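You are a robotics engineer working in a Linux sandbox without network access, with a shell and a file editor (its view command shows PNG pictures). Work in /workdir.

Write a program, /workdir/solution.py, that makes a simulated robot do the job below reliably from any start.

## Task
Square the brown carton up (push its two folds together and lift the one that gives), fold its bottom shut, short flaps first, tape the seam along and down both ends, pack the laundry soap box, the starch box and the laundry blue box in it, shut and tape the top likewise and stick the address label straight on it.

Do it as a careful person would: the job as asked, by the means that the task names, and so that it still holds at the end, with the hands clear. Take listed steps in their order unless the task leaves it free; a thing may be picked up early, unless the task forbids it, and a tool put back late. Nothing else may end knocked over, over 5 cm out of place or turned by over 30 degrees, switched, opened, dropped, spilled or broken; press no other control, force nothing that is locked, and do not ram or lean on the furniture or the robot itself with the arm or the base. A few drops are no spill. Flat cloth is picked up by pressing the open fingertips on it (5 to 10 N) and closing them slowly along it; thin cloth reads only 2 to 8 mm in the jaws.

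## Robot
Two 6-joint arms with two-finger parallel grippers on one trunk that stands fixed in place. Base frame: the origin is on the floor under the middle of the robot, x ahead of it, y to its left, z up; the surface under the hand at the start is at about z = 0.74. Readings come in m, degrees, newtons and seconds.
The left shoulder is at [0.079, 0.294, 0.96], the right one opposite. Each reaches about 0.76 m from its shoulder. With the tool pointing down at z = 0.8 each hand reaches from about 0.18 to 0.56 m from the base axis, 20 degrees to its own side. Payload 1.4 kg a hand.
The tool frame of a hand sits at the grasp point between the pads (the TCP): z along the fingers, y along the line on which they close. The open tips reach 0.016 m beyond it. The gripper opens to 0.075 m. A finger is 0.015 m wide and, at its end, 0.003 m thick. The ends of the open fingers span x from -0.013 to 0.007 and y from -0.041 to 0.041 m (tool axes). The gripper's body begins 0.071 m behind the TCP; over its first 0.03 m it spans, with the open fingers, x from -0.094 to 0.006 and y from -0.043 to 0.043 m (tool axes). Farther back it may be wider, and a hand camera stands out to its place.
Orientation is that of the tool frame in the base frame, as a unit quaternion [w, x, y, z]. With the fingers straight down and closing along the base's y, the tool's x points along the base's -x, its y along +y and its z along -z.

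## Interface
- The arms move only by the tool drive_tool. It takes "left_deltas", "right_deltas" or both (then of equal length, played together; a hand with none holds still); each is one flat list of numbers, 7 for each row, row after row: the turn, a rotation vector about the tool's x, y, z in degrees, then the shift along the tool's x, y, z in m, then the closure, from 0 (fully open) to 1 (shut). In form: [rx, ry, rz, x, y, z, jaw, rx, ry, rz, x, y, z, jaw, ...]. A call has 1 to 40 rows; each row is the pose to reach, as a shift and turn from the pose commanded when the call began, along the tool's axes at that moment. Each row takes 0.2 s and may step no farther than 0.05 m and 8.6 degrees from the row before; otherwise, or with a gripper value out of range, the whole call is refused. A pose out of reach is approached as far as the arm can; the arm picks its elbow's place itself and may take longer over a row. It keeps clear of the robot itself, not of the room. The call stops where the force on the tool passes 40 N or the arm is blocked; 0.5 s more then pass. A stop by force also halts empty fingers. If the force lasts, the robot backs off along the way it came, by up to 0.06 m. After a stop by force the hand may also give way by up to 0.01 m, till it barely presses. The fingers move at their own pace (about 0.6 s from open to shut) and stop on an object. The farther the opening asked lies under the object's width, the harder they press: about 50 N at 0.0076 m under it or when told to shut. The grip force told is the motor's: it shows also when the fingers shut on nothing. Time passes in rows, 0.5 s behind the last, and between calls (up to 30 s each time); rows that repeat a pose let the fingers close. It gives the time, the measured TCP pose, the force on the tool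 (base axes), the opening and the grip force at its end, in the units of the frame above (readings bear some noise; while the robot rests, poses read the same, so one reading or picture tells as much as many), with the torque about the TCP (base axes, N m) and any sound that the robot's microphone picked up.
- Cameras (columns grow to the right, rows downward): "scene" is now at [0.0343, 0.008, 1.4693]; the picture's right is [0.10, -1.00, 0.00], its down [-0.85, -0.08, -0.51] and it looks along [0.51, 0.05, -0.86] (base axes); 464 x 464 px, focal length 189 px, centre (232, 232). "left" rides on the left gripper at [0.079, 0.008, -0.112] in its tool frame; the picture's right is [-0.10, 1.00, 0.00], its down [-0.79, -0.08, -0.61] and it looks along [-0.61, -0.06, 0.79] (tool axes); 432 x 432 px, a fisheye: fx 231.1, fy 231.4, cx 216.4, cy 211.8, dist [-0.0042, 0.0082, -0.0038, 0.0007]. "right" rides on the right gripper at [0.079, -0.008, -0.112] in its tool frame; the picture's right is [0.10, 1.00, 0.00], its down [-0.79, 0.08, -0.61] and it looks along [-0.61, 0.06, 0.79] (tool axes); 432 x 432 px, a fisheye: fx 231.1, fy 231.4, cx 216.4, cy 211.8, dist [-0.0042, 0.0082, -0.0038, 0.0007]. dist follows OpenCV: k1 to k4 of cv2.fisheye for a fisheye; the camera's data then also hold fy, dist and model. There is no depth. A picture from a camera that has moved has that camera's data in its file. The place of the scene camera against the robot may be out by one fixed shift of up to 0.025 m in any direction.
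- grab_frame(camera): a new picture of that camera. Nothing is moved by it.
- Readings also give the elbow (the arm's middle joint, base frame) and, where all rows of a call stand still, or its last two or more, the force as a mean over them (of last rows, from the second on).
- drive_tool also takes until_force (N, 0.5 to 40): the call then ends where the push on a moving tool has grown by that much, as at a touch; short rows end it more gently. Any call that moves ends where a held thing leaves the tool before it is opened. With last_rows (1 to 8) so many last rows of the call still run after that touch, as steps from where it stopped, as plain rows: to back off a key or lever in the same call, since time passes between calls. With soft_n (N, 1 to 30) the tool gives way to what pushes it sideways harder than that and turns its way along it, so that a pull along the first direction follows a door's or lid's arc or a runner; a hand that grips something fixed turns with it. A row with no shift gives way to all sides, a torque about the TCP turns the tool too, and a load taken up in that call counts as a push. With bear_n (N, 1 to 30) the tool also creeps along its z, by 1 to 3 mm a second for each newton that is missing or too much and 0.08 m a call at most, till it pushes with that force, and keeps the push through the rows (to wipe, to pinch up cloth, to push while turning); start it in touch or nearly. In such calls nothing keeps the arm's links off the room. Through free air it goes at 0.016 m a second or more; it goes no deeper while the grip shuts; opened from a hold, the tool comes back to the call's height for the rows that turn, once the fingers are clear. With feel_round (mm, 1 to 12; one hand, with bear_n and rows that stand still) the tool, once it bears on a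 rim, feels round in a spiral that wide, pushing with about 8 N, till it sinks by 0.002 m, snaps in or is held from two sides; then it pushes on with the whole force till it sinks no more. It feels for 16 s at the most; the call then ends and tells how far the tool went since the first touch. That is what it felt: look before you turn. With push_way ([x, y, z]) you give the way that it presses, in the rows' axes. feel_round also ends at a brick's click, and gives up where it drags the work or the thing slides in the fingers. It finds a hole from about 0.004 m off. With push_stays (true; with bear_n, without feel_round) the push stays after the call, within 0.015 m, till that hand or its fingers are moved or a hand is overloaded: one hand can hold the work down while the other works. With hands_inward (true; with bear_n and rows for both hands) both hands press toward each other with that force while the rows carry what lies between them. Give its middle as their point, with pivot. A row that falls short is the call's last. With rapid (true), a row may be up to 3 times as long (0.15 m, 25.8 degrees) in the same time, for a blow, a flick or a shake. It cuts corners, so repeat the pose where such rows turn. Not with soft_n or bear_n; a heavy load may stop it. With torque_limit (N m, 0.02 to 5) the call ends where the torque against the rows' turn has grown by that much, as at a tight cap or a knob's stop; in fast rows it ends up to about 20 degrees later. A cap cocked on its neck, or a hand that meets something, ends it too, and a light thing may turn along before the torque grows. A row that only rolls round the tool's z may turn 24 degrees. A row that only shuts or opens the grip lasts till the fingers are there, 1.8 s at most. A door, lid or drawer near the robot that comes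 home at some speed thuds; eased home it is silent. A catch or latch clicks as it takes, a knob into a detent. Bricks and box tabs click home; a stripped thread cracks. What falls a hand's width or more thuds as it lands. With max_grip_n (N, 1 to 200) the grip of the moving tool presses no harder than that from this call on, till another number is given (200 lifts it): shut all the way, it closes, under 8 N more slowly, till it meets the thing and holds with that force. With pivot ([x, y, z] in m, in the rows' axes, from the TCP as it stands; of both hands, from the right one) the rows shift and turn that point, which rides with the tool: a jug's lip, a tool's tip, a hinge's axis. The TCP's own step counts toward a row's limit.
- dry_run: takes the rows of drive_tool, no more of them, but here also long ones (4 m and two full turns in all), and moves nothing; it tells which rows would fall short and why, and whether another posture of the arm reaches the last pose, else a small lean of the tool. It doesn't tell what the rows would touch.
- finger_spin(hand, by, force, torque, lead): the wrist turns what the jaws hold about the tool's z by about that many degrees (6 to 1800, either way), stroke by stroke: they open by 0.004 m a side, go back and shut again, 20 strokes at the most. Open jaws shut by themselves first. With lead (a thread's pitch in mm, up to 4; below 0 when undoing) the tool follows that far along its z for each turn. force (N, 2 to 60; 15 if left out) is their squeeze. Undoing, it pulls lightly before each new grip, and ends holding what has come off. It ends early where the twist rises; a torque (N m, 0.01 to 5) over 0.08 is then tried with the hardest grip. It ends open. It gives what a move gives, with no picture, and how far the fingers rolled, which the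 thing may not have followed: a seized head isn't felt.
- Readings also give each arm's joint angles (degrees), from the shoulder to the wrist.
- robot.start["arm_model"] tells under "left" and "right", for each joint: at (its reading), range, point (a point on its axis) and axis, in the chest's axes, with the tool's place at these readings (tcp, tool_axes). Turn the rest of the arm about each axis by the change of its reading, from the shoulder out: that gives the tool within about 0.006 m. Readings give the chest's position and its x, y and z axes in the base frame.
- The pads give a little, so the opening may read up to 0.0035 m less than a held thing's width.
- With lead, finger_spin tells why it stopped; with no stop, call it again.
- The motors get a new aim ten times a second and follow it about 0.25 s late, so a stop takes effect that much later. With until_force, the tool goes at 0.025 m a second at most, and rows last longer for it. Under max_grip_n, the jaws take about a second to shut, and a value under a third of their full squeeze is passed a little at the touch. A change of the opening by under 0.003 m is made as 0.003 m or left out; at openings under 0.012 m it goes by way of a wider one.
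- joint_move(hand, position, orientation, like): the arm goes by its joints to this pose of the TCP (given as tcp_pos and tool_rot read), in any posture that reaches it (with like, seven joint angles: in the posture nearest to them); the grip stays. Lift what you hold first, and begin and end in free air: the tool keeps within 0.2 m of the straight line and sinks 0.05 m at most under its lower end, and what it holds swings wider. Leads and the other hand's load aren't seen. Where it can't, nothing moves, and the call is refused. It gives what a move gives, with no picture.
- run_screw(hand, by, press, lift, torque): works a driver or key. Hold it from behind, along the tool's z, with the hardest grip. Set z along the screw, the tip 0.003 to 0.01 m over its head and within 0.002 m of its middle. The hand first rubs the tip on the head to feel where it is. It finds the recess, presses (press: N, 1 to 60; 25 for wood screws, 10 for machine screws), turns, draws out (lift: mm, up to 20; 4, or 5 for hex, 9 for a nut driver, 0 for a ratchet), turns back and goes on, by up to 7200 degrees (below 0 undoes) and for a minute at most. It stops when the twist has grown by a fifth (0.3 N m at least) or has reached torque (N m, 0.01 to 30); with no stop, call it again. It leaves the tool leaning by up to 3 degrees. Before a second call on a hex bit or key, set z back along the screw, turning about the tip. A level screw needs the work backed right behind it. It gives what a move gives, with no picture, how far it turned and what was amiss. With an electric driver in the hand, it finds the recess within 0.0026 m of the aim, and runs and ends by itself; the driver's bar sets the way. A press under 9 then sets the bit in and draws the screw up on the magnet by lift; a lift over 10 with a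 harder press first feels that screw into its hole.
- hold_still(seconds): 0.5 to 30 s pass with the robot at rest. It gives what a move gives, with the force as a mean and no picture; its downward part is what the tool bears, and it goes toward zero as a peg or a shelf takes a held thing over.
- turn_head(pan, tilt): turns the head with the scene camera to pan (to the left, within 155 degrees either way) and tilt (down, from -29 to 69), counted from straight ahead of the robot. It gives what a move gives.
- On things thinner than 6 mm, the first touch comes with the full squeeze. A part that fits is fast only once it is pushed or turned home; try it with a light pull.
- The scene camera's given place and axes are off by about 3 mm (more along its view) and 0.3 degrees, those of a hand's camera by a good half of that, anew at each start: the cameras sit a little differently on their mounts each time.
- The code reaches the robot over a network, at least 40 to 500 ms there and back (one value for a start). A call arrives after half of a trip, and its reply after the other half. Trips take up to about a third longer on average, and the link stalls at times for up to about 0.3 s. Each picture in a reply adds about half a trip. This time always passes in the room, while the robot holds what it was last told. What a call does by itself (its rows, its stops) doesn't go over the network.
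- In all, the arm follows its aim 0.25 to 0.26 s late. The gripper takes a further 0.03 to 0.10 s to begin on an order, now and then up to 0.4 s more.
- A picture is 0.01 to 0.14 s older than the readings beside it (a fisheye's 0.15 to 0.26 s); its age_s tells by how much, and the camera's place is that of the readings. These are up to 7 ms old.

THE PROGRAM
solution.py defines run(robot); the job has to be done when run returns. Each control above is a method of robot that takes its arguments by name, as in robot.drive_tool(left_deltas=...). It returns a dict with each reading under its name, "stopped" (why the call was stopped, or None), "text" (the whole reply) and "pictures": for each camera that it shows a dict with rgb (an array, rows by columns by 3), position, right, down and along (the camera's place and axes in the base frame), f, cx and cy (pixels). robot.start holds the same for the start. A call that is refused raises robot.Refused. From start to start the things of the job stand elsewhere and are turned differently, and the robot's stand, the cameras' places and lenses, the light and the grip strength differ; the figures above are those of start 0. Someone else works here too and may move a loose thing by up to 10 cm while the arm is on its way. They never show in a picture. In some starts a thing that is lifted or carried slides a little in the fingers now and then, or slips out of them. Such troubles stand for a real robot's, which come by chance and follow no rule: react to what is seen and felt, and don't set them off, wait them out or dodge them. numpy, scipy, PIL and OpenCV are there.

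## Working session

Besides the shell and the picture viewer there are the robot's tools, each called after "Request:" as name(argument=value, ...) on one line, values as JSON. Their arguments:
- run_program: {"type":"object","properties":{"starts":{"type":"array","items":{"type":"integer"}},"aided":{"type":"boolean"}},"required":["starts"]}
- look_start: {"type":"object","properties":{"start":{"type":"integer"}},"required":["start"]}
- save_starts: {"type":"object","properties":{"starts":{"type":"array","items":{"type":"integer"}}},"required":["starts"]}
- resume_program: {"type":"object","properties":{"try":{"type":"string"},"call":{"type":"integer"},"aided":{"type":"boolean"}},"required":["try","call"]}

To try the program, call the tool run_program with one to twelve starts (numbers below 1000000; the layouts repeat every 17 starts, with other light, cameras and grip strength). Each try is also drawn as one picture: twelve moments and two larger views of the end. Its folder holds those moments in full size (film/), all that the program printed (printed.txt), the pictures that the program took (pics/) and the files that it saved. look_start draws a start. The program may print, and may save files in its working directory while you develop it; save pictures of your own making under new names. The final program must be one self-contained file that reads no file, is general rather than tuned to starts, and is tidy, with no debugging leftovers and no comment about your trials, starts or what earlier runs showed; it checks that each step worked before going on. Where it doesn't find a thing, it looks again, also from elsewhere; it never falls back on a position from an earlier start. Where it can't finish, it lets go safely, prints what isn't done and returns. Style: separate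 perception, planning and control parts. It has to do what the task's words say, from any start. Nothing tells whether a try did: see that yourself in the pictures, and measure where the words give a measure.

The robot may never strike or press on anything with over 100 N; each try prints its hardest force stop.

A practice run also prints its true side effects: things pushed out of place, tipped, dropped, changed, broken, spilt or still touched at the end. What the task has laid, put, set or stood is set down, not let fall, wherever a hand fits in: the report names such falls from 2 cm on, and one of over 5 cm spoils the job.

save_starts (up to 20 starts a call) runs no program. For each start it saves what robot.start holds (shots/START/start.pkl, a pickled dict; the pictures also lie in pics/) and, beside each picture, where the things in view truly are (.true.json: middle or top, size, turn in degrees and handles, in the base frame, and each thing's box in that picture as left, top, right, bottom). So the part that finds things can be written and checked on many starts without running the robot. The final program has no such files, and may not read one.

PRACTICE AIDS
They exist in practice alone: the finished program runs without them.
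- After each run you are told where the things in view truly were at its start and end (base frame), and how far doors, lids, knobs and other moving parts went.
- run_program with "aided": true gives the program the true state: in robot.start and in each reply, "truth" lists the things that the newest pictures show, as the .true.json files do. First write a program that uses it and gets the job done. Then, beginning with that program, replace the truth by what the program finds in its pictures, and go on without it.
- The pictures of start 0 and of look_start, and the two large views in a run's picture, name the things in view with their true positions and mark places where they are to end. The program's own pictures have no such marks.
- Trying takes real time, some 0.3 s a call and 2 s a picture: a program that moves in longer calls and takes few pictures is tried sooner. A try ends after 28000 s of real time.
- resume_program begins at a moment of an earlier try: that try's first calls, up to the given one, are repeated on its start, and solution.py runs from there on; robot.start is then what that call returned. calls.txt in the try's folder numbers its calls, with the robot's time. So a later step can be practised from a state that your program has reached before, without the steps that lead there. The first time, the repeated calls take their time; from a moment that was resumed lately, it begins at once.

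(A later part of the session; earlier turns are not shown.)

```bash
cd /workdir && cat lib/60_control.py lib/20_arm.py
```

```text
# ============================================================================
# Control
# ============================================================================

ROW_TIME, MAX_ROWS = 0.2, 40
FULL_GRIP = 200
MAX_TRIM, MAX_LAG = vec(0.8, 1.2, 1.2, 4, 3, 3), vec(1.2, 1.8, 1.8, 4, 3.5, 3.5)
Stop = namedtuple("Stop", "pose opening loads", defaults=(None, ()))


class Hands:
    """Takes the hands through true poses, allowing for their soft joints, and takes the pictures."""

    def __init__(self, robot, scene):
        self.robot, self.scene = robot, scene
        self.aim = {arm: arm.reading for arm in scene.arms}   # the commanded pose
        self.jaw = {arm: arm.opening for arm in scene.arms}
        self.trim = {arm: np.zeros(6) for arm in scene.arms}   # by how much the joints come to rest short of the command
        self.give = {arm: np.zeros(6) for arm in scene.arms}   # the part of the command that bears loads
        self.heard = ""

    def call(self, name, **arguments):
        try:
            reply = getattr(self.robot, name)(**arguments)
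        except self.robot.Refused as refusal:
            raise Failed(f"{name} was refused: {refusal}") from refusal
        if "left_tcp_pos" in reply:
            self.scene.read(reply)
        self.heard = " ".join(re.findall(r"heard: (.*)", reply["text"]))
        return reply

    def picture(self, arm=None):
        camera = arm.name if arm else "scene"
        return View(self.call("grab_frame", camera=camera)["pictures"][camera])

    def look(self, arm=None):
        return self.scene.absorb(self.picture(arm), arm)

    def wait(self, seconds):
        self.call("hold_still", seconds=seconds)

    def play(self, rows, **options):
        """Plays rows {arm: [(commanded pose, opening), ...]}, and keeps track of where the command has got to."""
        while any(rows.values()):
            deltas, count = {}, min(MAX_ROWS, *map(len, rows.values()))
            for arm, steps in rows.items():
                back = self.aim[arm].inv()
                table = [(*rotvec(back.R @ pose.R), *back(pose.p), np.clip(1 - opening / FULL_OPENING, 0, 1)) for pose, opening in steps[:count]]
                deltas[arm.name + "_deltas"] = np.round(table, 5).ravel().tolist()
            reply = self.call("drive_tool", **deltas, **options)
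            shorts = re.findall(r"(left|right) hand out of reach.*?row (\d+).*?short by ([\d.]+) m and ([\d.]+) deg", reply["text"])
            count = min([count, *map(int, re.findall(r"stopped in row (\d+)", reply["text"])), *(int(short[1]) for short in shorts)])
            shorts = {name: vec(float(shift), float(turn)) for name, _, shift, turn in shorts}
            for arm, steps in rows.items():
                before, (asked, self.jaw[arm]) = steps[count - 2][0] if count > 1 else self.aim[arm], steps[count - 1]
                self.aim[arm] = asked.toward(before, min(1.0, np.max(shorts.get(arm.name, 0) / np.maximum(asked.gap(before), (1e-4, 1)))))
            if reply["stopped"]:
                touched = "as much as was asked" in reply["stopped"]
                for arm in rows if touched else self.scene.arms:
                    self.aim[arm], self.trim[arm], self.give[arm] = arm.reading, np.zeros(6), np.zeros(6)
                if touched:
                    return
                dropped = [thing for arm in rows for thing in self.scene.held_by(arm) if "left the tool" in reply["text"]]
                raise Failed(f"a move was {reply['stopped']}", *dropped[:1])
            if any(np.any(short > (0.008, 4)) for short in shorts.values()):
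                raise Failed("a hand could not get to where it was to go")
            rows = {arm: steps[count:] for arm, steps in rows.items()}

    def command(self, arm, stop):
        """The joints to command for a stop."""
        joints = arm.solve(arm.eased(stop.pose))[0]
        weights = [(thing.weight * Z, stop.pose(thing.local.p)) for thing in self.scene.held_by(arm)]
        self.give[arm] = arm.give(joints, [*stop.loads, *weights])
        return np.clip(joints + self.give[arm] + self.trim[arm], JOINT_LOW + 0.5, JOINT_HIGH - 0.5)

    def follow(self, paths, speed=0.08, spin=30.0, **options):
        """Moves hands together along {arm: [pose or Stop, ...]}, in straight pieces."""
        rows = {arm: [(self.aim[arm], self.jaw[arm])] for arm in paths}
        for stops in zip(*paths.values()):
            stops = {arm: stop if isinstance(stop, Stop) else Stop(stop) for arm, stop in zip(paths, stops)}
            goals = {arm: arm.reading_at(self.command(arm, stop)) for arm, stop in stops.items()}
            shift, turn = np.max([rows[arm][-1][0].gap(goals[arm]) for arm in paths], axis=0)
            count = max(1, math.ceil(max(shift / speed, turn / spin) / ROW_TIME))
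            for arm, stop in stops.items():
                pose, opening = rows[arm][-1]
                change = 0.0 if stop.opening is None else stop.opening - opening
                rows[arm] += [(pose.toward(goals[arm], t), opening + t * change) for t in np.arange(1, count + 1) / count]
        self.play({arm: steps[1:] + steps[-1:] for arm, steps in rows.items()}, **options)

    def move(self, arm, *stops, **options):
        self.follow({arm: stops}, **options)

    def touch(self, arm, pose):
        """Creeps toward a pose till the hand meets something."""
        self.move(arm, pose, speed=0.006, until_force=8)

    def grip(self, arm, opening, force=FULL_GRIP):
        self.play({arm: [(self.aim[arm], opening)]}, max_grip_n=force)

    def lag(self, arm):
        """In free air: by how much the joints are short of the command."""
        return arm.joints_read(self.aim[arm]) - arm.joints - self.give[arm]

    def rest(self, arm):
        self.trim[arm] = np.clip(self.lag(arm), -MAX_TRIM, MAX_TRIM)

    def anchor(self, arm):
        """In free air: if the arm lags more than its joints can trail, the command is not where it was thought to be, and is set anew."""
        if np.any(np.abs(self.lag(arm)) > MAX_LAG):
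            SPY.say('resync', arm.name, np.round(self.lag(arm), 1))  # DEV
            self.aim[arm], self.trim[arm], self.give[arm] = arm.reading, np.zeros(6), np.zeros(6)
            with suppress(Failed):
                self.call("joint_move", hand=arm.name, position=arm.reading.p.tolist(), like=np.insert(arm.joints, 2, 0).tolist(),
                          orientation=np.roll(Rotation.from_matrix(arm.reading.R).as_quat(), 1).tolist())
            return True
        return False

    def settle(self, poses, tolerance=0.0015):
        """In free air: brings the hands' fingertips to {arm: pose} exactly."""
        for _ in range(3):
            for arm in poses:
                self.rest(arm)
            paths = {arm: [pose] for arm, pose in poses.items() if norm(arm.pose(TIP) - pose(TIP)) > tolerance}
            if not paths:
                return
            self.follow(paths)

    def travel(self, arm, pose, opening=None):
        """Takes a hand to a pose through free air."""
        self.anchor(arm)
        self.fly(arm, pose, opening)
        if self.anchor(arm):
            self.fly(arm, pose, opening)

    def fly(self, arm, pose, opening):
        opening = self.jaw[arm] if opening is None else opening
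        loads = [carried(thing.local, thing.balls()) for thing in self.scene.held_by(arm)]
        hand = np.vstack([hand_balls(arm.opening), *(loads or [hand_balls(opening)])])
        room = Room.of(self.scene, arm)
        goal, margin = arm.solve(arm.eased(pose))

        def gap_at(joints):
            return room.gap(arm.balls(joints, hand))

        way = margin > 0 and gap_at(goal) > -0.012 and find_way([arm.joints, *escapes(arm, arm.pose)], [goal, *escapes(arm, pose)], gap_at)
        if not way:
            raise Failed(f"the {arm.name} hand finds no clear way")
        postures = np.vstack([way[0], *(joint_line(a, b, 2.0)[1:] for a, b in zip(way, way[1:]))])
        postures += np.linspace(arm.joints_read(self.aim[arm]) - way[0], self.command(arm, Stop(pose)) - goal, len(postures))
        poses = [arm.reading_at(joints) for joints in postures]
        elapsed = np.cumsum([0] + [max(np.divide(a.gap(b), (0.16 if loads else 0.23, 40))) + 1e-6 for a, b in zip(poses, poses[1:])])
        progress = np.linspace(0, 1, 2 + int(elapsed[-1] / ROW_TIME))[1:]
        postures = np.column_stack([np.interp(progress * elapsed[-1], elapsed, column) for column in postures.T])
        rows = [(arm.reading_at(joints), self.jaw[arm] + t * (opening - self.jaw[arm])) for joints, t in zip(postures, progress)]
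        self.play({arm: rows + rows[-1:]})
        self.rest(arm)


# ============================================================================
# Arm model
# ============================================================================

FULL_OPENING = 0.075
UPPER_ARM, FOREARM, FOREARM_CRANK, WRIST_LINK = 0.264, 0.2523, 13.76, 0.074
TCP_FROM_WRIST = vec(0.044, 0.0, 0.1663)
TIP = vec(0, 0, 0.016)
JOINT_LOW = vec(-148, -88, 2, -88, 2, -118)
JOINT_HIGH = vec(173, 118, 175, 88, 178, 118)
JOINT_STIFFNESS = vec(4.2, 4.2, 4.2, 0.24, 0.24, 0.2)   # N m per degree


def hand_balls(opening):
    """Balls (x, y, z, radius in tool axes) that cover a hand, from the fingertips up."""
    balls = []
    for z, back, thickness in ((0.0145, -0.007, 0.003), (0.002, -0.018, 0.006), (-0.011, -0.03, 0.009), (-0.024, -0.043, 0.013),
                               (-0.037, -0.057, 0.017), (-0.049, -0.076, 0.021), (-0.061, -0.094, 0.024)):
        for x in np.linspace(0.008 - thickness / 2, back + thickness / 2, 2 + int(-back / 0.024)):
            balls += [(x, side * (opening + thickness) / 2, z, thickness / 2 + 0.001) for side in (-1, 1)]
    balls += [(x, y, -0.083, 0.014) for x in np.linspace(-0.082, -0.006, 4) for y in np.linspace(-0.032, 0.032, 4)]
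    balls += [(-0.078, 0, -0.1, 0.018)] + [(-0.042, 0, z, 0.031) for z in np.linspace(-0.11, -0.19, 4)]
    balls += [(x, 0, -0.12, 0.010) for x in (0.0, 0.02, 0.04, 0.06)] + [(0.086, 0, -0.121, 0.024)]
    return np.array(balls)


def carried(pose, balls):
    return np.column_stack([pose(balls[:, :3]), balls[:, 3]])


class Arm:
    """An arm's kinematics. `values` tells how it truly stands against its readings: base, joints and tool."""

    SPREAD = vec(0.012, 0.006, 0.006, *[0.8] * 3, 0.7, 0.8, 0.8, 2.5, 1.8, 2.2, *[0.002] * 3, *[0.5] * 3)
    DRIFT = vec(*[0.0005] * 3, *[0.0] * 3, 0.1, 0.15, 0.15, 0.5, 0.4, 0.4, *[0.0005] * 3, *[0.1] * 3)

    def __init__(self, name):
        self.name = name
        self.side = 1.0 if name == "left" else -1.0
        self.mount = vec(0.06, 0.3 * self.side, 0.96)
        self.reading = Pose()
        self.opening = FULL_OPENING
        self.set(np.zeros(len(self.SPREAD)))

    def set(self, values):
        self.values = values
        self.base = nudge(values[:6]).shifted(self.mount)
        self.offsets = values[6:12]
        self.tool = nudge(values[12:])
        self.base_inv, self.tool_inv = self.base.inv(), self.tool.inv()

    def _solve(self, pose):
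        wrist = pose.p - pose.R @ TCP_FROM_WRIST
        azimuth = yaw_of(wrist)
        c, s = cos(azimuth), sin(azimuth)
        (x0, y0, z0), (x1, y1, z1), (x2, y2, z2) = pose.R.tolist()
        swing = math.degrees(math.asin(max(-1.0, min(1.0, c * z1 - s * z0))))
        pitch = (atan2(c * z0 + s * z1, z2) + 45) % 360 - 45
        cp, sp = cos(pitch), sin(pitch)
        out, up = math.hypot(wrist[0], wrist[1]) - 0.02 - WRIST_LINK * sp, wrist[2] - WRIST_LINK * cp
        span = math.hypot(out, up)
        cosine = (span ** 2 - UPPER_ARM ** 2 - FOREARM ** 2) / (2 * UPPER_ARM * FOREARM)
        bend = math.degrees(math.acos(max(-1.0, min(1.0, cosine))))
        shoulder = atan2(out, up) - atan2(FOREARM * sin(bend), UPPER_ARM + FOREARM * cos(bend))
        elbow = bend + FOREARM_CRANK
        roll = atan2(sp * y2 - cp * (c * y0 + s * y1), cp * (c * x0 + s * x1) - sp * x2)
        joints = vec(-self.side * azimuth, shoulder, elbow, pitch - shoulder - elbow, 90 + self.side * swing, -self.side * roll)
        return joints, 1000 * (UPPER_ARM + FOREARM - 0.003 - span)

    def _links(self, joints):
        out = heading(-self.side * joints[0])
        across = vec(-out[1], out[0], 0.0)

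        def lean(degrees):
            return sin(degrees) * out + cos(degrees) * Z

        pitch = joints[1] + joints[2] + joints[3]
        shoulder = 0.02 * out
        elbow = shoulder + UPPER_ARM * lean(joints[1])
        knuckle = elbow + FOREARM * lean(joints[1] + joints[2] - FOREARM_CRANK)
        wrist = knuckle + WRIST_LINK * lean(pitch)
        swing = self.side * (joints[4] - 90)
        z, x = cos(swing) * lean(pitch) + sin(swing) * across, lean(pitch + 90)
        R = rot(z, -self.side * joints[5]) @ np.array([x, cross(z, x), z]).T
        return np.array([shoulder, elbow, knuckle, wrist]), Pose(wrist + R @ TCP_FROM_WRIST, R)

    def solve(self, pose):
        """Joint readings for a true tool pose and their least distance from a limit (below 0: out of reach)."""
        joints, stretch = self._solve(self.base_inv * pose * self.tool_inv)
        joints -= self.offsets
        return joints, min(min(joints - JOINT_LOW), min(JOINT_HIGH - joints), stretch + 0.6 * self.offsets[2])

    def margin(self, *poses):
        return min(self.solve(pose)[1] for pose in poses)

    def eased(self, pose):
        """The pose, turned about the fingertips as little as brings it within reach."""
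        for _ in range(10):
            margin, tip = self.margin(pose), pose(TIP)
            if margin > 2:
                break
            slope = vec(*(self.margin(pose.turned(rot(axis, 1), tip)) - margin for axis in (X, Y, Z))) + 1e-9
            pose = pose.turned(rot(slope, min((2.5 - margin) / norm(slope), 2.5)), tip)
        return pose

    def at(self, joints):
        """The true tool pose for joint readings."""
        return self.base * self._links(joints + self.offsets)[1] * self.tool

    def joints_read(self, reading):
        return self._solve(reading.shifted(-self.mount))[0]

    def reading_at(self, joints):
        return self._links(joints)[1].shifted(self.mount)

    @property
    def joints(self):
        return self.joints_read(self.reading)

    @property
    def pose(self):
        return self.at(self.joints)

    def give(self, joints, loads):
        """How far the command must lie beyond the joints for the soft arm to exert the loads (force, point)."""
        links, tool = self._links(joints + self.offsets)
        shoulder, elbow, knuckle, wrist = self.base(links)
        across = heading(90 - self.side * joints[0])
        axes = (-self.side * Z, across, across, across, self.side * cross(unit(wrist - knuckle), across), -self.side * tool.z)
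        pivots = (self.base.p, shoulder, elbow, knuckle, wrist, wrist)
        return [sum(axis @ cross(point - pivot, force) for force, point in loads) for axis, pivot in zip(axes, pivots)] / JOINT_STIFFNESS

    def balls(self, joints, on_tool):
        """Balls that cover the arm, with the balls `on_tool` riding on its tool."""
        links, tool = self._links(joints + self.offsets)
        shoulder, elbow, knuckle, wrist = self.base(links)
        across = heading(90 - self.side * joints[0])
        crank = elbow + 0.06 * rot(across, FOREARM_CRANK - 90) @ unit(knuckle - elbow)
        outward = cross(unit(wrist - knuckle), across)
        centres = LINK_MIX @ np.array([shoulder, elbow, crank, knuckle, wrist, outward])
        return np.vstack([carried(self.base * tool * self.tool, on_tool), np.column_stack([centres, LINK_RADII])])

    def body(self):
        return self.balls(self.joints, hand_balls(self.opening))


LINK_MIX = np.vstack([np.linspace([0.3, 0.7, 0, 0, 0, 0], [0, 1, 0, 0, 0, 0], 2), np.linspace([0, 0, 1, 0, 0, 0], [0, 0, 0, 1, 0, 0], 7),
                      [[0, 0, 0, 0, 1, 0.08], [0, 0, 0, 0, 1, 0.045], [0, 0, 0, 0.5, 0.5, 0.05]]])
LINK_RADII = np.r_[0.06, 0.07, np.linspace(0.06, 0.048, 7), 0.032, 0.032, 0.04]
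```

```bash
cd /workdir && cat lib/52_moves.py
```

```text
# ============================================================================
# Planning: the moves of the job. A plan gives poses from what is known when it is called.
# ============================================================================


def tip_on(point, R):
    """The pose with axes R whose shut fingertips stand on the level of `point`."""
    return tool_at(point + (0.007 * abs(R[2, 0]) + 0.003 * abs(R[2, 1])) * Z, R, TIP)


TIP_CORNERS = TIP + np.array(list(product((-0.007, 0.007), (-0.003, 0.003), (0.0,))))


def plan_squaring(scene, last):
    """A corner of a fingertip on each fold of the flat carton; as it opens, the carton is moved to where there is room.

    Returns each hand's choice, whose plan gives the pose and the fold's place for an angle, and the carton's shift.
    """
    carton, start = scene.carton, max(scene.carton.square, FLAT)

    def finger(arm, along, shift, fore, lean, turn, high_lean):
        def axes(outward, turn):
            return rot(Y, turn) @ rot(Z, -arm.side * outward) @ rot(X, -fore) @ frame(-Y, -Z)

        def foremost(R):
            corners = TIP_CORNERS @ R.T
            index = np.argmin(arm.side * corners[:, 0])
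            return TIP_CORNERS[index], corners[index, 1] - corners[:, 1].min()

        def at(angle, out=0.0, up=0.0):
            moved, R = carton.pose * Pose(shift * ramp(angle, max(30, start), 88)), axes(np.interp(angle, (12, 75), (lean, high_lean)), turn)
            corner, height = foremost(R)
            fold = vec(LENGTH / 2, height - CARD, along) if arm.side > 0 else vec(-LENGTH / 2 - WIDTH * cos(angle), WIDTH * sin(angle), along)
            point = moved(fold + vec(arm.side * out, up - WIDTH / 2, 0))
            return tool_at(point, moved.R @ R, corner), point

        if max(foremost(axes(lean, turn + error))[1] for error in (-7, 7)) > 0.0055:
            return None, ()
        if opened.gap(carried((carton.pose * Pose(shift)).inv() * at(90)[0], SHUT_HAND[-CAMERA:])) < 0.01:
            return None, ()
        keys = ((start, 0.012), (start, 0.012, 0.04), (max(start, 45),), (90,), (90, 0.03, 0.03) if arm.side > 0 else (last,))
        return at, (at(*key)[0] for key in keys)

    def place_cost(shift):
        shape, pose = Carton(), carton.pose * Pose(shift)
        shape.values[SQUARE] = last
        crowded = lack(others.gap(cover(shape.blocks(pose))), 0.025)
        remote = lack(pose(-0.12 * Z)[0] - 0.22, 0.1) + lack(pose.p[1] + 0.38, 0.14)
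        return 25 * crowded + 15 * norm(shift) + 12 * remote + 25 * (table_margin(scene, pose.p[None]) < 0.04)

    others, table = Room.of(scene, None, (carton, scene.table)), Room([scene.table])
    opened = Room(scene.imagine(Pose(), {}).carton.blocks())
    shifts = [vec(-slide, 0, ahead) for slide in np.arange(0, 0.14, 0.03) for ahead in np.arange(-0.03, 0.13, 0.03)]
    shifts = sorted(((place_cost(shift), shift) for shift in shifts), key=lambda item: item[0])
    best = (2 * NO_CHOICE.cost, NO_CHOICE, NO_CHOICE)
    for (cost_a, shift), (cost_b, along) in product(shifts[:10], around(0, 0.03, 1, 1.5)):
        cost, choices = cost_a + cost_b, []
        for arm in scene.arms:
            if cost < best[0]:
                choices.append(choose(arm, partial(finger, arm, along, shift), others, table, best=NO_CHOICE._replace(cost=best[0] - cost),
                                      fore=ranked(0.7, 15, 0, 30, 45) + [(2, -15)], turn=ranked(0.0, 0, 15, -15) + [(1.5, 30), (1.5, -30)],
                                      lean=ranked(1.0, 38, 30, 46) + [(5.0, 22)],
                                      high_lean=ranked(1.0, 35, 45, 55, 65) if arm.side > 0 else ranked(1.0, 35, 25, 45)))
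                cost += choices[-1].cost
        if cost < best[0] and all(choice.plan for choice in choices):
            best = (cost, *choices, shift)
    return need(best[1], "reach the left fold"), need(best[2], "reach the right fold"), best[3]


def standing(place, yaw, end):
    """The carton's pose on the table with that end up; with its bottom up it stands on the top flaps."""
    return Pose((*place[:2], TABLE_Z + HEIGHT / 2 + (FLAP if end == BOTTOM else CARD / 2)), frame(end * Z, heading(yaw)))


def swept_cost(scene, poses):
    room = Room.of(scene, None, (scene.carton, scene.table))
    return 25 * lack(room.gap(np.vstack([cover(scene.carton.blocks(pose)) for pose in poses])), 0.02)


def pinch(skew, camera, along, height):
    """The tool in a flap's frame as it pinches the flap: from the free edge at `skew` 0, from an end at 90."""
    return tool_at(vec(along, 0, height), rot(Y, skew) @ frame(-Z, camera * X), vec(0, 0, 0.012))


def upper_wall(carton):
    return max(range(4), key=lambda wall: (carton.pose * carton.wall(wall)[0]).p[2])


Turn = namedtuple("Turn", "entry poses goal")


def plan_turn(scene, end, goal):
    """One hand pinches the upper flap of the lying carton and stands the carton up at `goal`, or half a turn from it."""
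    carton, wall = scene.carton, upper_wall(scene.carton)
    start, axis = carton.pose, cross(end * carton.pose.z, Z)
    times, others = np.linspace(0, 1, 11), Room(carton.blocks_but(end, wall))

    def build(way, camera, skew, bend, ease):
        height = np.interp(abs(skew), (36, 60), (0.035, 0.054))
        grip = pinch(skew, camera, 0, height)
        hanging = min(0.7 * bend + 14, 0) - 6   # the flap's angle as the carton hangs from it
        poses = [pose * carton.flap(end, wall, angle) * grip for pose, angle in zip(way[1:], np.interp(times, (0, ease), (bend, hanging)))]

        def entry(reach=height):
            """The open hand with its tips so far from the flap's crease, and the pinch."""
            held = carton.pose * carton.flap(end, wall, bend) * grip
            flap = carton.pose * carton.flap(end, wall, carton.angle(end, wall))
            return tool_at(flap(reach * Z), held.R, TIP), held

        if others.gap(carried(entry()[0], OPEN_HAND)) < 0.006:
            return None, ()
        return Turn(entry, poses + [way[-1] * carton.flap(end, wall, hanging) * grip], way[-1]), [entry(FLAP + 0.025)[0], *poses[::2], poses[-1]]

    best = NO_CHOICE
    for flip, wait, lift in product((0, 180), (0.0, 0.3, 0.6), (0.025, 0.05)):
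        yaw = wrap(yaw_of(goal.x) + flip - yaw_of(rot(axis, 90) @ start.x))
        if abs(yaw) < 130:
            turns = [rot(Z, yaw * ramp(t, wait, 1)) @ rot(axis, 90 * ramp(t, 0, 0.8)) @ start.R for t in times]
            way = [start] + [carton.resting(start.p + t * (goal.p - start.p), R, lift * ramp(t, 0, 0.2)) for t, R in zip(times, turns)]
            way.append(goal.turned(rot(Z, flip)))
            cost = swept_cost(scene, way[2:]) + 30 * lift
            for arm in scene.arms:
                best = choose(arm, build, Room.of(scene, arm, (carton, *scene.arms)), best=best, way=[(cost, way)], camera=ranked(0, 1, -1),
                              skew=around(0, 12, 6, 0.8), bend=ranked(1.0, -25, -35, -15, -45, -5), ease=ranked(0.2, 0.5, 0.9))
    return need(best, "stand the carton up")


def plan_sliding(scene, end, goal):
    """One hand pinches an open flap of the standing carton and slides it to `goal`. The plan gives the pose for a share of the way."""
    carton, best = scene.carton, NO_CHOICE

    def build(wall, skew, camera):
        def at(share):
            held = carton.flap(end, wall, carton.angle(end, wall)) * pinch(skew, camera, 0.001 * skew, 0.054)
            return carton.pose.toward(goal, share) * held

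        clear = Room(carton.blocks_but(end, wall)).gap(carried(at(0), hand_balls(0.04))) > 0.004
        return at if clear else None, (pose for share in (0, 1) for pose in (at(share), at(share).backed(0.05)))

    walls = [(3 * (wall in SHORT_WALLS), wall) for wall in range(4) if carton.angle(end, wall) < 55]
    for arm in scene.arms:
        best = choose(arm, build, Room.of(scene, arm, (carton, *scene.arms)), best=best, wall=walls, skew=around(0, 15, 4, 0.3), camera=ranked(0, 1, -1))
    return need(best, "slide the carton back to the place of work")


def crease_moment(wall, angle):
    return (0.55 if wall in SHORT_WALLS else 0.8) * math.radians(0.384 * angle + 4.7)


FINGER_BACK = unit((-0.045, 0, -0.05))
STROKE = (0, 10, 20, 30, 41, 52, 62, 72, 80, 90, 100, 110, 118, 126, 134)   # far past shut, since the crease springs back
HALF_SHUT = 44   # a long flap at this angle keeps the short ones down


def plan_stroke(scene, end, wall):
    """The sloping back of the shut fingers rides a short flap down. The plan gives the pose and the load for an angle."""
    carton = scene.carton

    def build(side, along, roll):
        def at(angle):
            hinge, flap = carton.pose * carton.hinge(end, wall), carton.pose * carton.flap(end, wall, angle)
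            tilt = np.interp(angle, (0, 50, 70, 80, 100, 122), (27, 37, 40, 38, 28, 20))
            lap = 0.024 * (angle <= 42 + tilt)
            point = flap(vec(along, -CARD / 2, FLAP - 0.024 + lap))
            force = 1.0 + crease_moment(wall, max(angle, 12)) / max(hinge.inv()(point)[1], 0.017)
            R = rot(hinge.y, side) @ pointing(yaw_of(hinge.y), -tilt, roll)
            return tool_at(point, R, TIP - 0.008 * X + lap * FINGER_BACK), (-force * Z, point)

        return at, (at(angle)[0] for angle in (70, 0, 50, STROKE[-1]))

    best = NO_CHOICE
    for arm in scene.arms[::-1]:
        best = choose(arm, build, Room.of(scene, arm, (carton, *scene.arms)), Room(carton.blocks_but(end, *SHORT_WALLS)), best=best,
                      side=around(0, 8, 3, 0.7), along=around(0, 0.01, 2, 0.8), roll=around(0, 15, 2, 0.7))
    return need(best, "fold a short flap")


def plan_flap_pinch(scene, end, wall, blocks, lasts):
    """The left hand pinches a long flap at its near end, to fold it nearly shut. The plan gives the pose for an angle."""
    carton = scene.carton
    near = -np.sign((carton.pose * carton.hinge(end, wall)).x @ seam_of(carton, end).x)

    def build(skew, last):
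        def at(angle):
            return carton.pose * carton.flap(end, wall, angle) * pinch(near * skew, near, near * 0.074, 0.056)

        start = at(carton.angle(end, wall))
        return at, (at(last), at(HALF_SHUT), start, start.backed(0.05))

    room = Room.of(scene, scene.left, (carton, scene.right))
    return need(choose(scene.left, build, room, Room(blocks), hand_balls(CARD), skew=around(60, 6, 3, 0.4), last=lasts), "pinch a long flap")


def plan_holding(scene, end, wall, balls):
    """The right hand's open fingers hold both short flaps down next to the long flap `wall`. The plan takes the height."""
    carton = scene.carton

    def build(lean, inset, turn):
        def at(height):
            hinge = carton.pose * carton.hinge(end, wall)
            return tool_at(hinge(vec(0, inset, height)), pointing(yaw_of(hinge.y) + turn, lean), TIP - 0.003 * X)

        return at, (at(0), at(0.09))

    room, near = Room.of(scene, scene.right, (carton, scene.left), balls), Room(carton.blocks_but(end, *SHORT_WALLS))
    return need(choose(scene.right, build, room, near, OPEN_HAND, lean=around(15, 5, 2, 1.0), inset=ranked(1.5, 0.04, 0.045, 0.035),
                       turn=around(0, 12, 1, 2.0)), "hold the short flaps")


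PRESS_ARM = 0.054   # how far from its crease a long flap is pressed


def plan_press(scene, end, wall, balls):
    """The right hand's shut fingertips press a half shut long flap down. The plan gives pose and point for an angle."""
    carton = scene.carton

    def build(along, turn, lean):
        def at(angle, up=0.0):
            point = (carton.pose * carton.flap(end, wall, angle))(vec(0, -CARD / 2, PRESS_ARM)) + along * seam_of(carton, end).x + up * Z
            R = pointing(yaw_of(-(carton.pose * carton.hinge(end, wall)).y) + turn, lean)
            return tool_at(point, R, TIP + 0.007 * X), point

        return at, (at(90)[0], at(HALF_SHUT, 0.03)[0])

    room = Room.of(scene, scene.right, (carton, scene.left), balls)
    return need(choose(scene.right, build, room, Room(carton.blocks_but(end, wall, *SHORT_WALLS)), along=around(0.025, 0.015, 1, 0.5),
                       turn=around(0, 12, 2, 0.5), lean=around(10, 6, 2, 0.5)), "press a long flap down")


def long_walls(carton):
    """The long wall on the left arm's side, then the other."""
    return sorted(LONG_WALLS, key=lambda wall: -(carton.pose * carton.wall(wall)[0]).p @ seam_of(carton, TOP).y)


def plan_long_flaps(scene, end):
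    """The left hand's pinch on each long flap, the right hand's hold on the short flaps and its press on the first long one."""
    carton, (first, second) = scene.carton, long_walls(scene.carton)
    pinches = (plan_flap_pinch(scene, end, first, carton.blocks_but(end, first, *SHORT_WALLS), ranked(1.0, 76, 70, 64, 58)),
               plan_flap_pinch(scene, end, second, carton.blocks()[:4], ranked(1.5, 78, 74, 70)))
    early = body_at(scene.left, [pinches[0].plan(0), pinches[0].plan(HALF_SHUT + 10)])
    late = body_at(scene.left, [pinches[1].plan(0), *(choice.plan(choice.values["last"]) for choice in pinches)])
    return *pinches, plan_holding(scene, end, second, early), plan_press(scene, end, first, late)


def seam_of(carton, end):
    """A frame on the middle of the shut flaps, with x to the end that is far from the left arm and z up."""
    pose = carton.pose
    return Pose(pose(end * (HEIGHT + CARD) / 2 * Z), frame(Z, pose.x * np.sign(pose.x @ heading(-50))))


def within_span(carton, end):
    """Whether the long flaps are folded so far that one open hand meets both."""
    return sum(sin(carton.angle(end, wall)) for wall in LONG_WALLS) > 1.15


def plan_pincer(scene, end):
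    """The left hand's fingers press both long flaps down at the near end. The plan gives pose, point and opening as they go from 0 to 1."""
    carton = scene.carton

    def build(tilt, along):
        def at(progress, up=0.0):
            seam = seam_of(carton, end)
            angles = [90 - (1 - progress) * (90 - min(carton.angle(end, wall), 60)) for wall in long_walls(carton)]
            spots = [(side * (FLAP + CARD / 2 * cos(angle) - 0.058 * sin(angle)), 0.058 * cos(angle) + CARD / 2 * (sin(angle) - 1))
                     for side, angle in zip((1, -1), angles)]
            point = seam(vec(along, *np.mean(spots, axis=0) + (0, up)))
            return tool_at(point, pointing(yaw_of(seam.x), tilt), TIP + 0.002 * X), point, min(spots[0][0] - spots[1][0], FULL_OPENING)

        return at, (at(1)[0], at(0, 0.03)[0])

    room = Room.of(scene, scene.left, (carton, scene.gun, scene.right), gun_sweep(scene, end, GUN_KEYS[:4]))
    return need(choose(scene.left, build, room, hand=hand_balls(0.03), tilt=around(45, 7, 3, 0.5), along=ranked(1.0, -0.055, -0.065, -0.045)),
                "hold the seam")


def plan_touch(scene, arm, balls, **ranges):
    """A pose in which the shut fingertips stand on a point of the carton, with the arm clear of `balls`."""
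    def build(point, azimuth, tilt, roll):
        pose = tip_on(point, pointing(azimuth, tilt, roll))
        return pose, (pose, pose.shifted(0.03 * Z))

    room = Room.of(scene, arm, (scene.carton, scene.gun, *scene.arms), balls)
    return need(choose(arm, build, room, Room(scene.carton.blocks()[:4]), **ranges), "press on the carton")


def plan_view(scene, arms, target, azimuth, elevation, distance):
    """A pose from which the camera of one of the arms sees a point from about that direction."""
    def build(arm, azimuth, elevation, distance, roll, aside):
        sight = -(cos(elevation) * heading(azimuth) + sin(elevation) * Z)
        camera = Pose(target - distance * sight, rot(sight, roll) @ frame(sight, heading(azimuth + 90)) @ rot(X, aside))
        pose = camera * scene.lens[arm].inv()
        return pose, [pose]

    best = NO_CHOICE
    for arm in arms:
        best = choose(arm, partial(build, arm), Room.of(scene, arm, scene.arms), best=best, azimuth=around(azimuth, 20, 2, 1.0),
                      elevation=around(elevation, 12, 2, 1.0), distance=ranked(1.0, distance, distance + 0.04, distance + 0.08),
                      roll=around(0, 45, 4, 0.1), aside=ranked(0.3, -22, -32, -12))
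    return need(best, "have a close look")


def gun_at(seam, x, z, lean):
    """The gun's pose with its roller at x, z of the seam's frame, leaning toward the near end."""
    return seam * tool_at(vec(x, 0, z), rot(Y, -lean) @ frame(-Y, -Z), ROLLER)


GUN_KEYS = ((0.135, -0.03, 14), (0.116, -0.045, 11), (0.1, 0.018, 13), (0.025, 0.012, 20), (-0.035, 0.012, 28),
            (-0.096, 0.012, 42), (-0.12, 0.005, 57), (-0.116, -0.055, 53), (-0.123, -0.06, 38))


def handle_grip(turn, tilt, along=-0.055):
    """The tool in the gun's frame, tilted toward the nose; at `turn` 180 the camera rides on the nose's side."""
    return Pose((along, HANDLE.pose.p[1], -0.002), pointing(0, tilt, turn))


TAPING_GRIP = handle_grip(180, 15)


def gun_sweep(scene, end, keys):
    """Balls over the right arm and the gun at these places along the seam."""
    seam, load = seam_of(scene.carton, end), np.vstack([hand_balls(0.02), carried(TAPING_GRIP.inv(), scene.gun.balls())])
    return body_at(scene.right, [gun_at(seam, *key) * TAPING_GRIP for key in keys], load)


def plan_anchor(scene, end):
    """The left hand holds the carton down beside the tape while the gun goes down the near end."""
    seam = seam_of(scene.carton, end)
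    points = [(cost, seam(vec(x, 0.054, 0))) for cost, x in ranked(0.5, -0.045, -0.065, -0.02)]
    return plan_touch(scene, scene.left, gun_sweep(scene, end, GUN_KEYS[3:]), point=points, azimuth=around(-100, 10, 3, 0.2),
                      tilt=ranked(0.7, 58, 65, 72), roll=around(0, 45, 1, 0.3))


HANGING = 60   # the angle at which the carton hangs from the two fingertips that lay it over


def plan_squeeze(scene):
    """A fingertip on each of two opposite walls lifts the carton till it hangs aslant, and rolls it down with its flaps to the robot.

    Returns the carton's way and each hand's choice, whose plan gives the hand's pose for a place in that way.
    """
    carton, start = scene.carton, scene.carton.pose
    best = (2 * NO_CHOICE.cost, None, [NO_CHOICE])
    for (axis, span, depth), (cost_a, yaw), (cost_b, slide) in product(((start.x, LENGTH, WIDTH), (start.y, WIDTH, LENGTH)), around(0, 20, 2, 0.7),
                                                                       ranked(1.0, 0.05, 0.02, 0.08, -0.01)):
        left = axis * np.sign(axis[1])
        ahead = cross(left, Z)
        spot = start.p - 0.011 * Z + 0.045 * rot(left, -HANGING) @ Z
        edge = start.inv()(start.p + (depth / 2 + CARD) * ahead - (HEIGHT / 2 + FLAP) * Z)
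        goal = carton.resting(start.p + slide * X, rot(Z, yaw) @ rot(left, 90) @ start.R)
        rolling = [goal.turned(rot(rot(Z, yaw) @ left, angle - 90), goal(edge)) for angle in np.linspace(HANGING, 90, 4)]
        lifting = [carton.resting(start.toward(rolling[0], t).p, rot(Z, yaw * t) @ rot(left, HANGING * t) @ start.R, 0.008) for t in np.linspace(0, 1, 5)]
        way = [start, *lifting, *rolling]
        cost, choices = cost_a + cost_b + swept_cost(scene, way), []
        for arm in scene.arms:
            def build(inward, dip, camera, outward=arm.side * left, ahead=ahead, spot=spot + arm.side * (span / 2 + CARD) * left, way=way):
                along = cos(dip) * ahead - sin(dip) * Z
                R = frame(cos(inward) * along - sin(inward) * outward, camera * cross(along, outward))

                def at(index, out=0.0):
                    turned = way[min(index, len(way) - 4)].R @ start.R.T
                    return tool_at((way[index] * start.inv())(spot + (out + 0.003 * cos(inward)) * outward), turned @ R, TIP)

                return at, [at(0, 0.03), at(3), at(5), at(len(way) - 1), at(len(way) - 1, 0.03)]

            if cost < best[0]:
                choices.append(choose(arm, build, Room.of(scene, arm, (carton, *scene.arms)), inward=ranked(0.7, 50, 60, 40, 70, 32),
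                                      dip=around(45, 15, 4, 0.3), camera=ranked(0, 1, -1)))
                cost += choices[-1].cost + NO_CHOICE.cost * (choices[-1].plan is None)
        if cost < best[0]:
            best = (cost, way, choices)
    return best[1], [need(choice, "lay the carton over") for choice in best[2]]


BOX_DEPTH, BOX_DROP, PACKING_TILT = 0.012, 0.01, -15
SLOTS = (vec(-0.04, 0.0), vec(0.047, 0.029), vec(0.047, -0.03))


def leaning(grip, lean):
    """A grip for where there is no other, with one finger higher; the thing tips to lie flat between the pads as they close."""
    return grip.turned(rot(cross(grip.y, Z), lean), grip(0.008 * Z))


def box_grip(box, turn, tilt):
    """The tool in a box's frame; with a tilt below 0 the camera is raised."""
    return tool_at((box.height - BOX_DEPTH) * Z, pointing(turn, tilt), TIP)


def box_width(box, turn):
    return box.parts()[0].size[1 if turn % 180 == 0 else 0]


Carry = namedtuple("Carry", "grip width above goal")


def plan_packing(scene, box, pose):
    """The right hand takes a box from `pose`, if that is given, to its place in the carton. `above` and `goal` give the box's poses."""
    carton, slot = scene.carton, SLOTS[scene.boxes.index(box)]
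    width = box_width(box, 0)

    def inside():
        return Pose(carton.pose.p, seam_of(carton, TOP).R)

    def build(turn, tilt, lean, splay, swing):
        grip, side = box_grip(box, turn, tilt), np.sign(slot[1]) or 1
        R = rot(X, side * lean) @ rot(Z, turn + 180 * (slot[0] > 0) + side * splay)
        level = 1.5 * CARD + BOX_DROP - HEIGHT / 2 + box.height * cos(lean) + width / 2 * abs(sin(lean))
        above = Pose((slot[0], slot[1] / 2, HEIGHT / 2 + FLAP + box.height + 0.02), rot(X, swing) @ R)
        plan = Carry(grip, width, lambda: inside() * above, lambda: inside() * Pose((*slot, level), R))
        taking = [pose * grip, (pose * grip).backed(0.07), pose.shifted(0.06 * Z) * grip] if pose else []
        if any(walls.gap(carried(key, OPEN_HAND)) < 0.015 for key in taking):
            return None, ()
        return plan, [plan.above().toward(plan.goal(), t) * grip for t in (0, 0.6, 1)] + taking

    walls = Room(carton.blocks())
    room, near = Room.of(scene, scene.right, (box, carton, scene.table, scene.left)), Room(carton.blocks() + [scene.table])
    return choose(scene.right, build, room, near, hand_balls(width + 0.006), turn=ranked(0, 0, 180), tilt=around(PACKING_TILT, 4, 1, 0.3),
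                  lean=ranked(0.5, 8, 14, 3) if slot[1] else around(0, 7, 2, 0.7), splay=ranked(1.0, 5, 9) if slot[1] else [(0, 0)],
                  swing=around(0, 12, 1, 1.0))


def plan_carry(scene, box, start, goal, cost, best):
    """Takes a box from one place on the table to another, if that can be done better than `best`."""
    def build(flip, turn, tilt, lean):
        grip, place = box_grip(box, turn, tilt), goal.turned(rot(Z, flip))
        plan = Carry(leaning(grip, lean), box_width(box, turn), lambda: place.shifted(0.06 * Z), lambda: place)
        ends = (start * plan.grip, place * grip)
        return plan, (key for end in ends for key in (end, end.backed(0.07), end.shifted(0.06 * Z)))

    turns = ranked(0, 0, 180) + [(3, 90), (3, 270)] * int(box_width(box, 90) < 0.065)
    for arm in scene.arms:
        best = choose(arm, build, Room.of(scene, arm, (box, scene.table, *scene.arms)), Room([scene.table]), OPEN_HAND, best,
                      flip=[(cost, 0), (cost, 180)], turn=turns, tilt=ranked(0.5, 10, 20, 0, 30, -10, 40, 50), lean=around(0, 12, 1, 12))
    return best


def free_spots(scene, box):
    """Ranked poses for a box on the table, the best of them between the two arms and well clear of other things."""
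    room = Room.of(scene, None, (box, scene.table))
    spots = [Pose((x, y, box.pose.p[2]), rot(Z, yaw)) for x in np.arange(0.24, 0.55, 0.03) for y in np.arange(-0.48, 0.36, 0.03) for yaw in range(0, 180, 20)]
    spots = [(10 * norm(spot.p[:2] - (0.36, 0.02)) + 20 * lack(room.gap(cover(box.hull(spot))), 0.05), spot) for spot in spots
             if table_margin(scene, box.hull(spot)[0].corners()) > 0.025]
    return sorted((item for item in spots if item[0] < 15), key=lambda item: item[0])


def plan_clearing(scene, box):
    """Takes a box away from the place of work."""
    best = POOR_CHOICE
    for cost, spot in [item for item in free_spots(scene, box) if norm(item[1].p[:2] - WORK_PLACE) > ELBOW_ROOM + 0.05][:80]:
        best = plan_carry(scene, box, box.pose, spot, cost, best)
    return need(best, f"take the {box.name}")


def plan_handing_on(scene, box):
    """Takes a box to a place from which the right hand can pack it, or at least to one from which that hand can take it there."""
    spots, ready, best = free_spots(scene, box), [], POOR_CHOICE
    for cost, spot in spots:
        if len(ready) < 60 and max(scene.right.margin(spot * box_grip(box, turn, PACKING_TILT)) for turn in (0, 180)) > 4:
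            ready.append((cost + plan_packing(scene, box, spot).cost, spot))
    ready.sort(key=lambda item: item[0])
    for cost, spot in ready:
        best = plan_carry(scene, box, box.pose, spot, cost, best)
    for (cost, relay), (later, spot) in product(spots[:120], ready[:10:4]):
        if cost + later + 10 < best.cost:
            best = plan_carry(scene, box, box.pose, relay, plan_carry(scene, box, relay, spot, cost + later + 10, best).cost, best)
    return need(best, f"take the {box.name}")


def table_margin(scene, points):
    """How far within the table's edges the points lie."""
    return float(np.min(scene.table.size[:2] / 2 - np.abs(scene.table.pose.inv()(points)[:, :2])))


Labelling = namedtuple("Labelling", "grip place twist")


def plan_label(scene):
    """The left hand takes the label's free end and lays it lengthwise on the top, toward the front wall as the leaflet shows.

    `grip` is the tool in the label's frame and `place` the label in the seam's; a label that is pinched aslant droops aside by `twist`.
    """
    carton, source, seam = scene.carton, scene.feeder.pose * LABEL.pose, seam_of(scene.carton, TOP)
    front = -np.sign(carton.pose.y @ seam.y)

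    def build(side, yaw, tilt, camera):
        R = frame(cos(tilt) * heading(90 + yaw) - sin(tilt) * Z, camera * heading(yaw))
        grip = tool_at(vec(np.clip(yaw / 30, -1, 1) * 0.022, 0.009 - LABEL.size[1] / 2, 0), R, vec(0, 0, 0.012))
        place = Pose((0, side * 0.024, 0.001), rot(Z, -90))
        taking, laying = source * grip, seam * place * grip
        keys = [taking, taking.backed(0.04), laying, laying.backed(0.04), laying.shifted(0.07 * Z)]
        clear = walls.gap(body_at(scene.left, keys[:2], hand)) > 0.01
        return Labelling(grip, place, 0.6 * tilt * sin(yaw)) if clear else None, keys

    room, walls, hand = Room.of(scene, scene.left, (scene.feeder, carton, scene.right)), Room(carton.blocks()), hand_balls(0.026)
    return need(choose(scene.left, build, room, hand=hand, side=ranked(4.0, front, -front), yaw=around(0, 15, 3, 2.0),
                       tilt=ranked(2.0, 14, 19, 24, 29), camera=ranked(0, 1, -1)), "take the label")


def plan_label_press(scene, place, balls):
    """The right hand's fingertips on the far half of the label."""
    spots = [(cost, place(y * Y)) for cost, y in ranked(1.0, 0.025, 0.04, 0.01)]
    return plan_touch(scene, scene.right, balls, point=spots, azimuth=around(yaw_of(place.p - scene.right.mount), 12, 5, 0.2),
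                      tilt=ranked(0.7, 10, 25, 40, 50, 58), roll=[(0, 0)])
```

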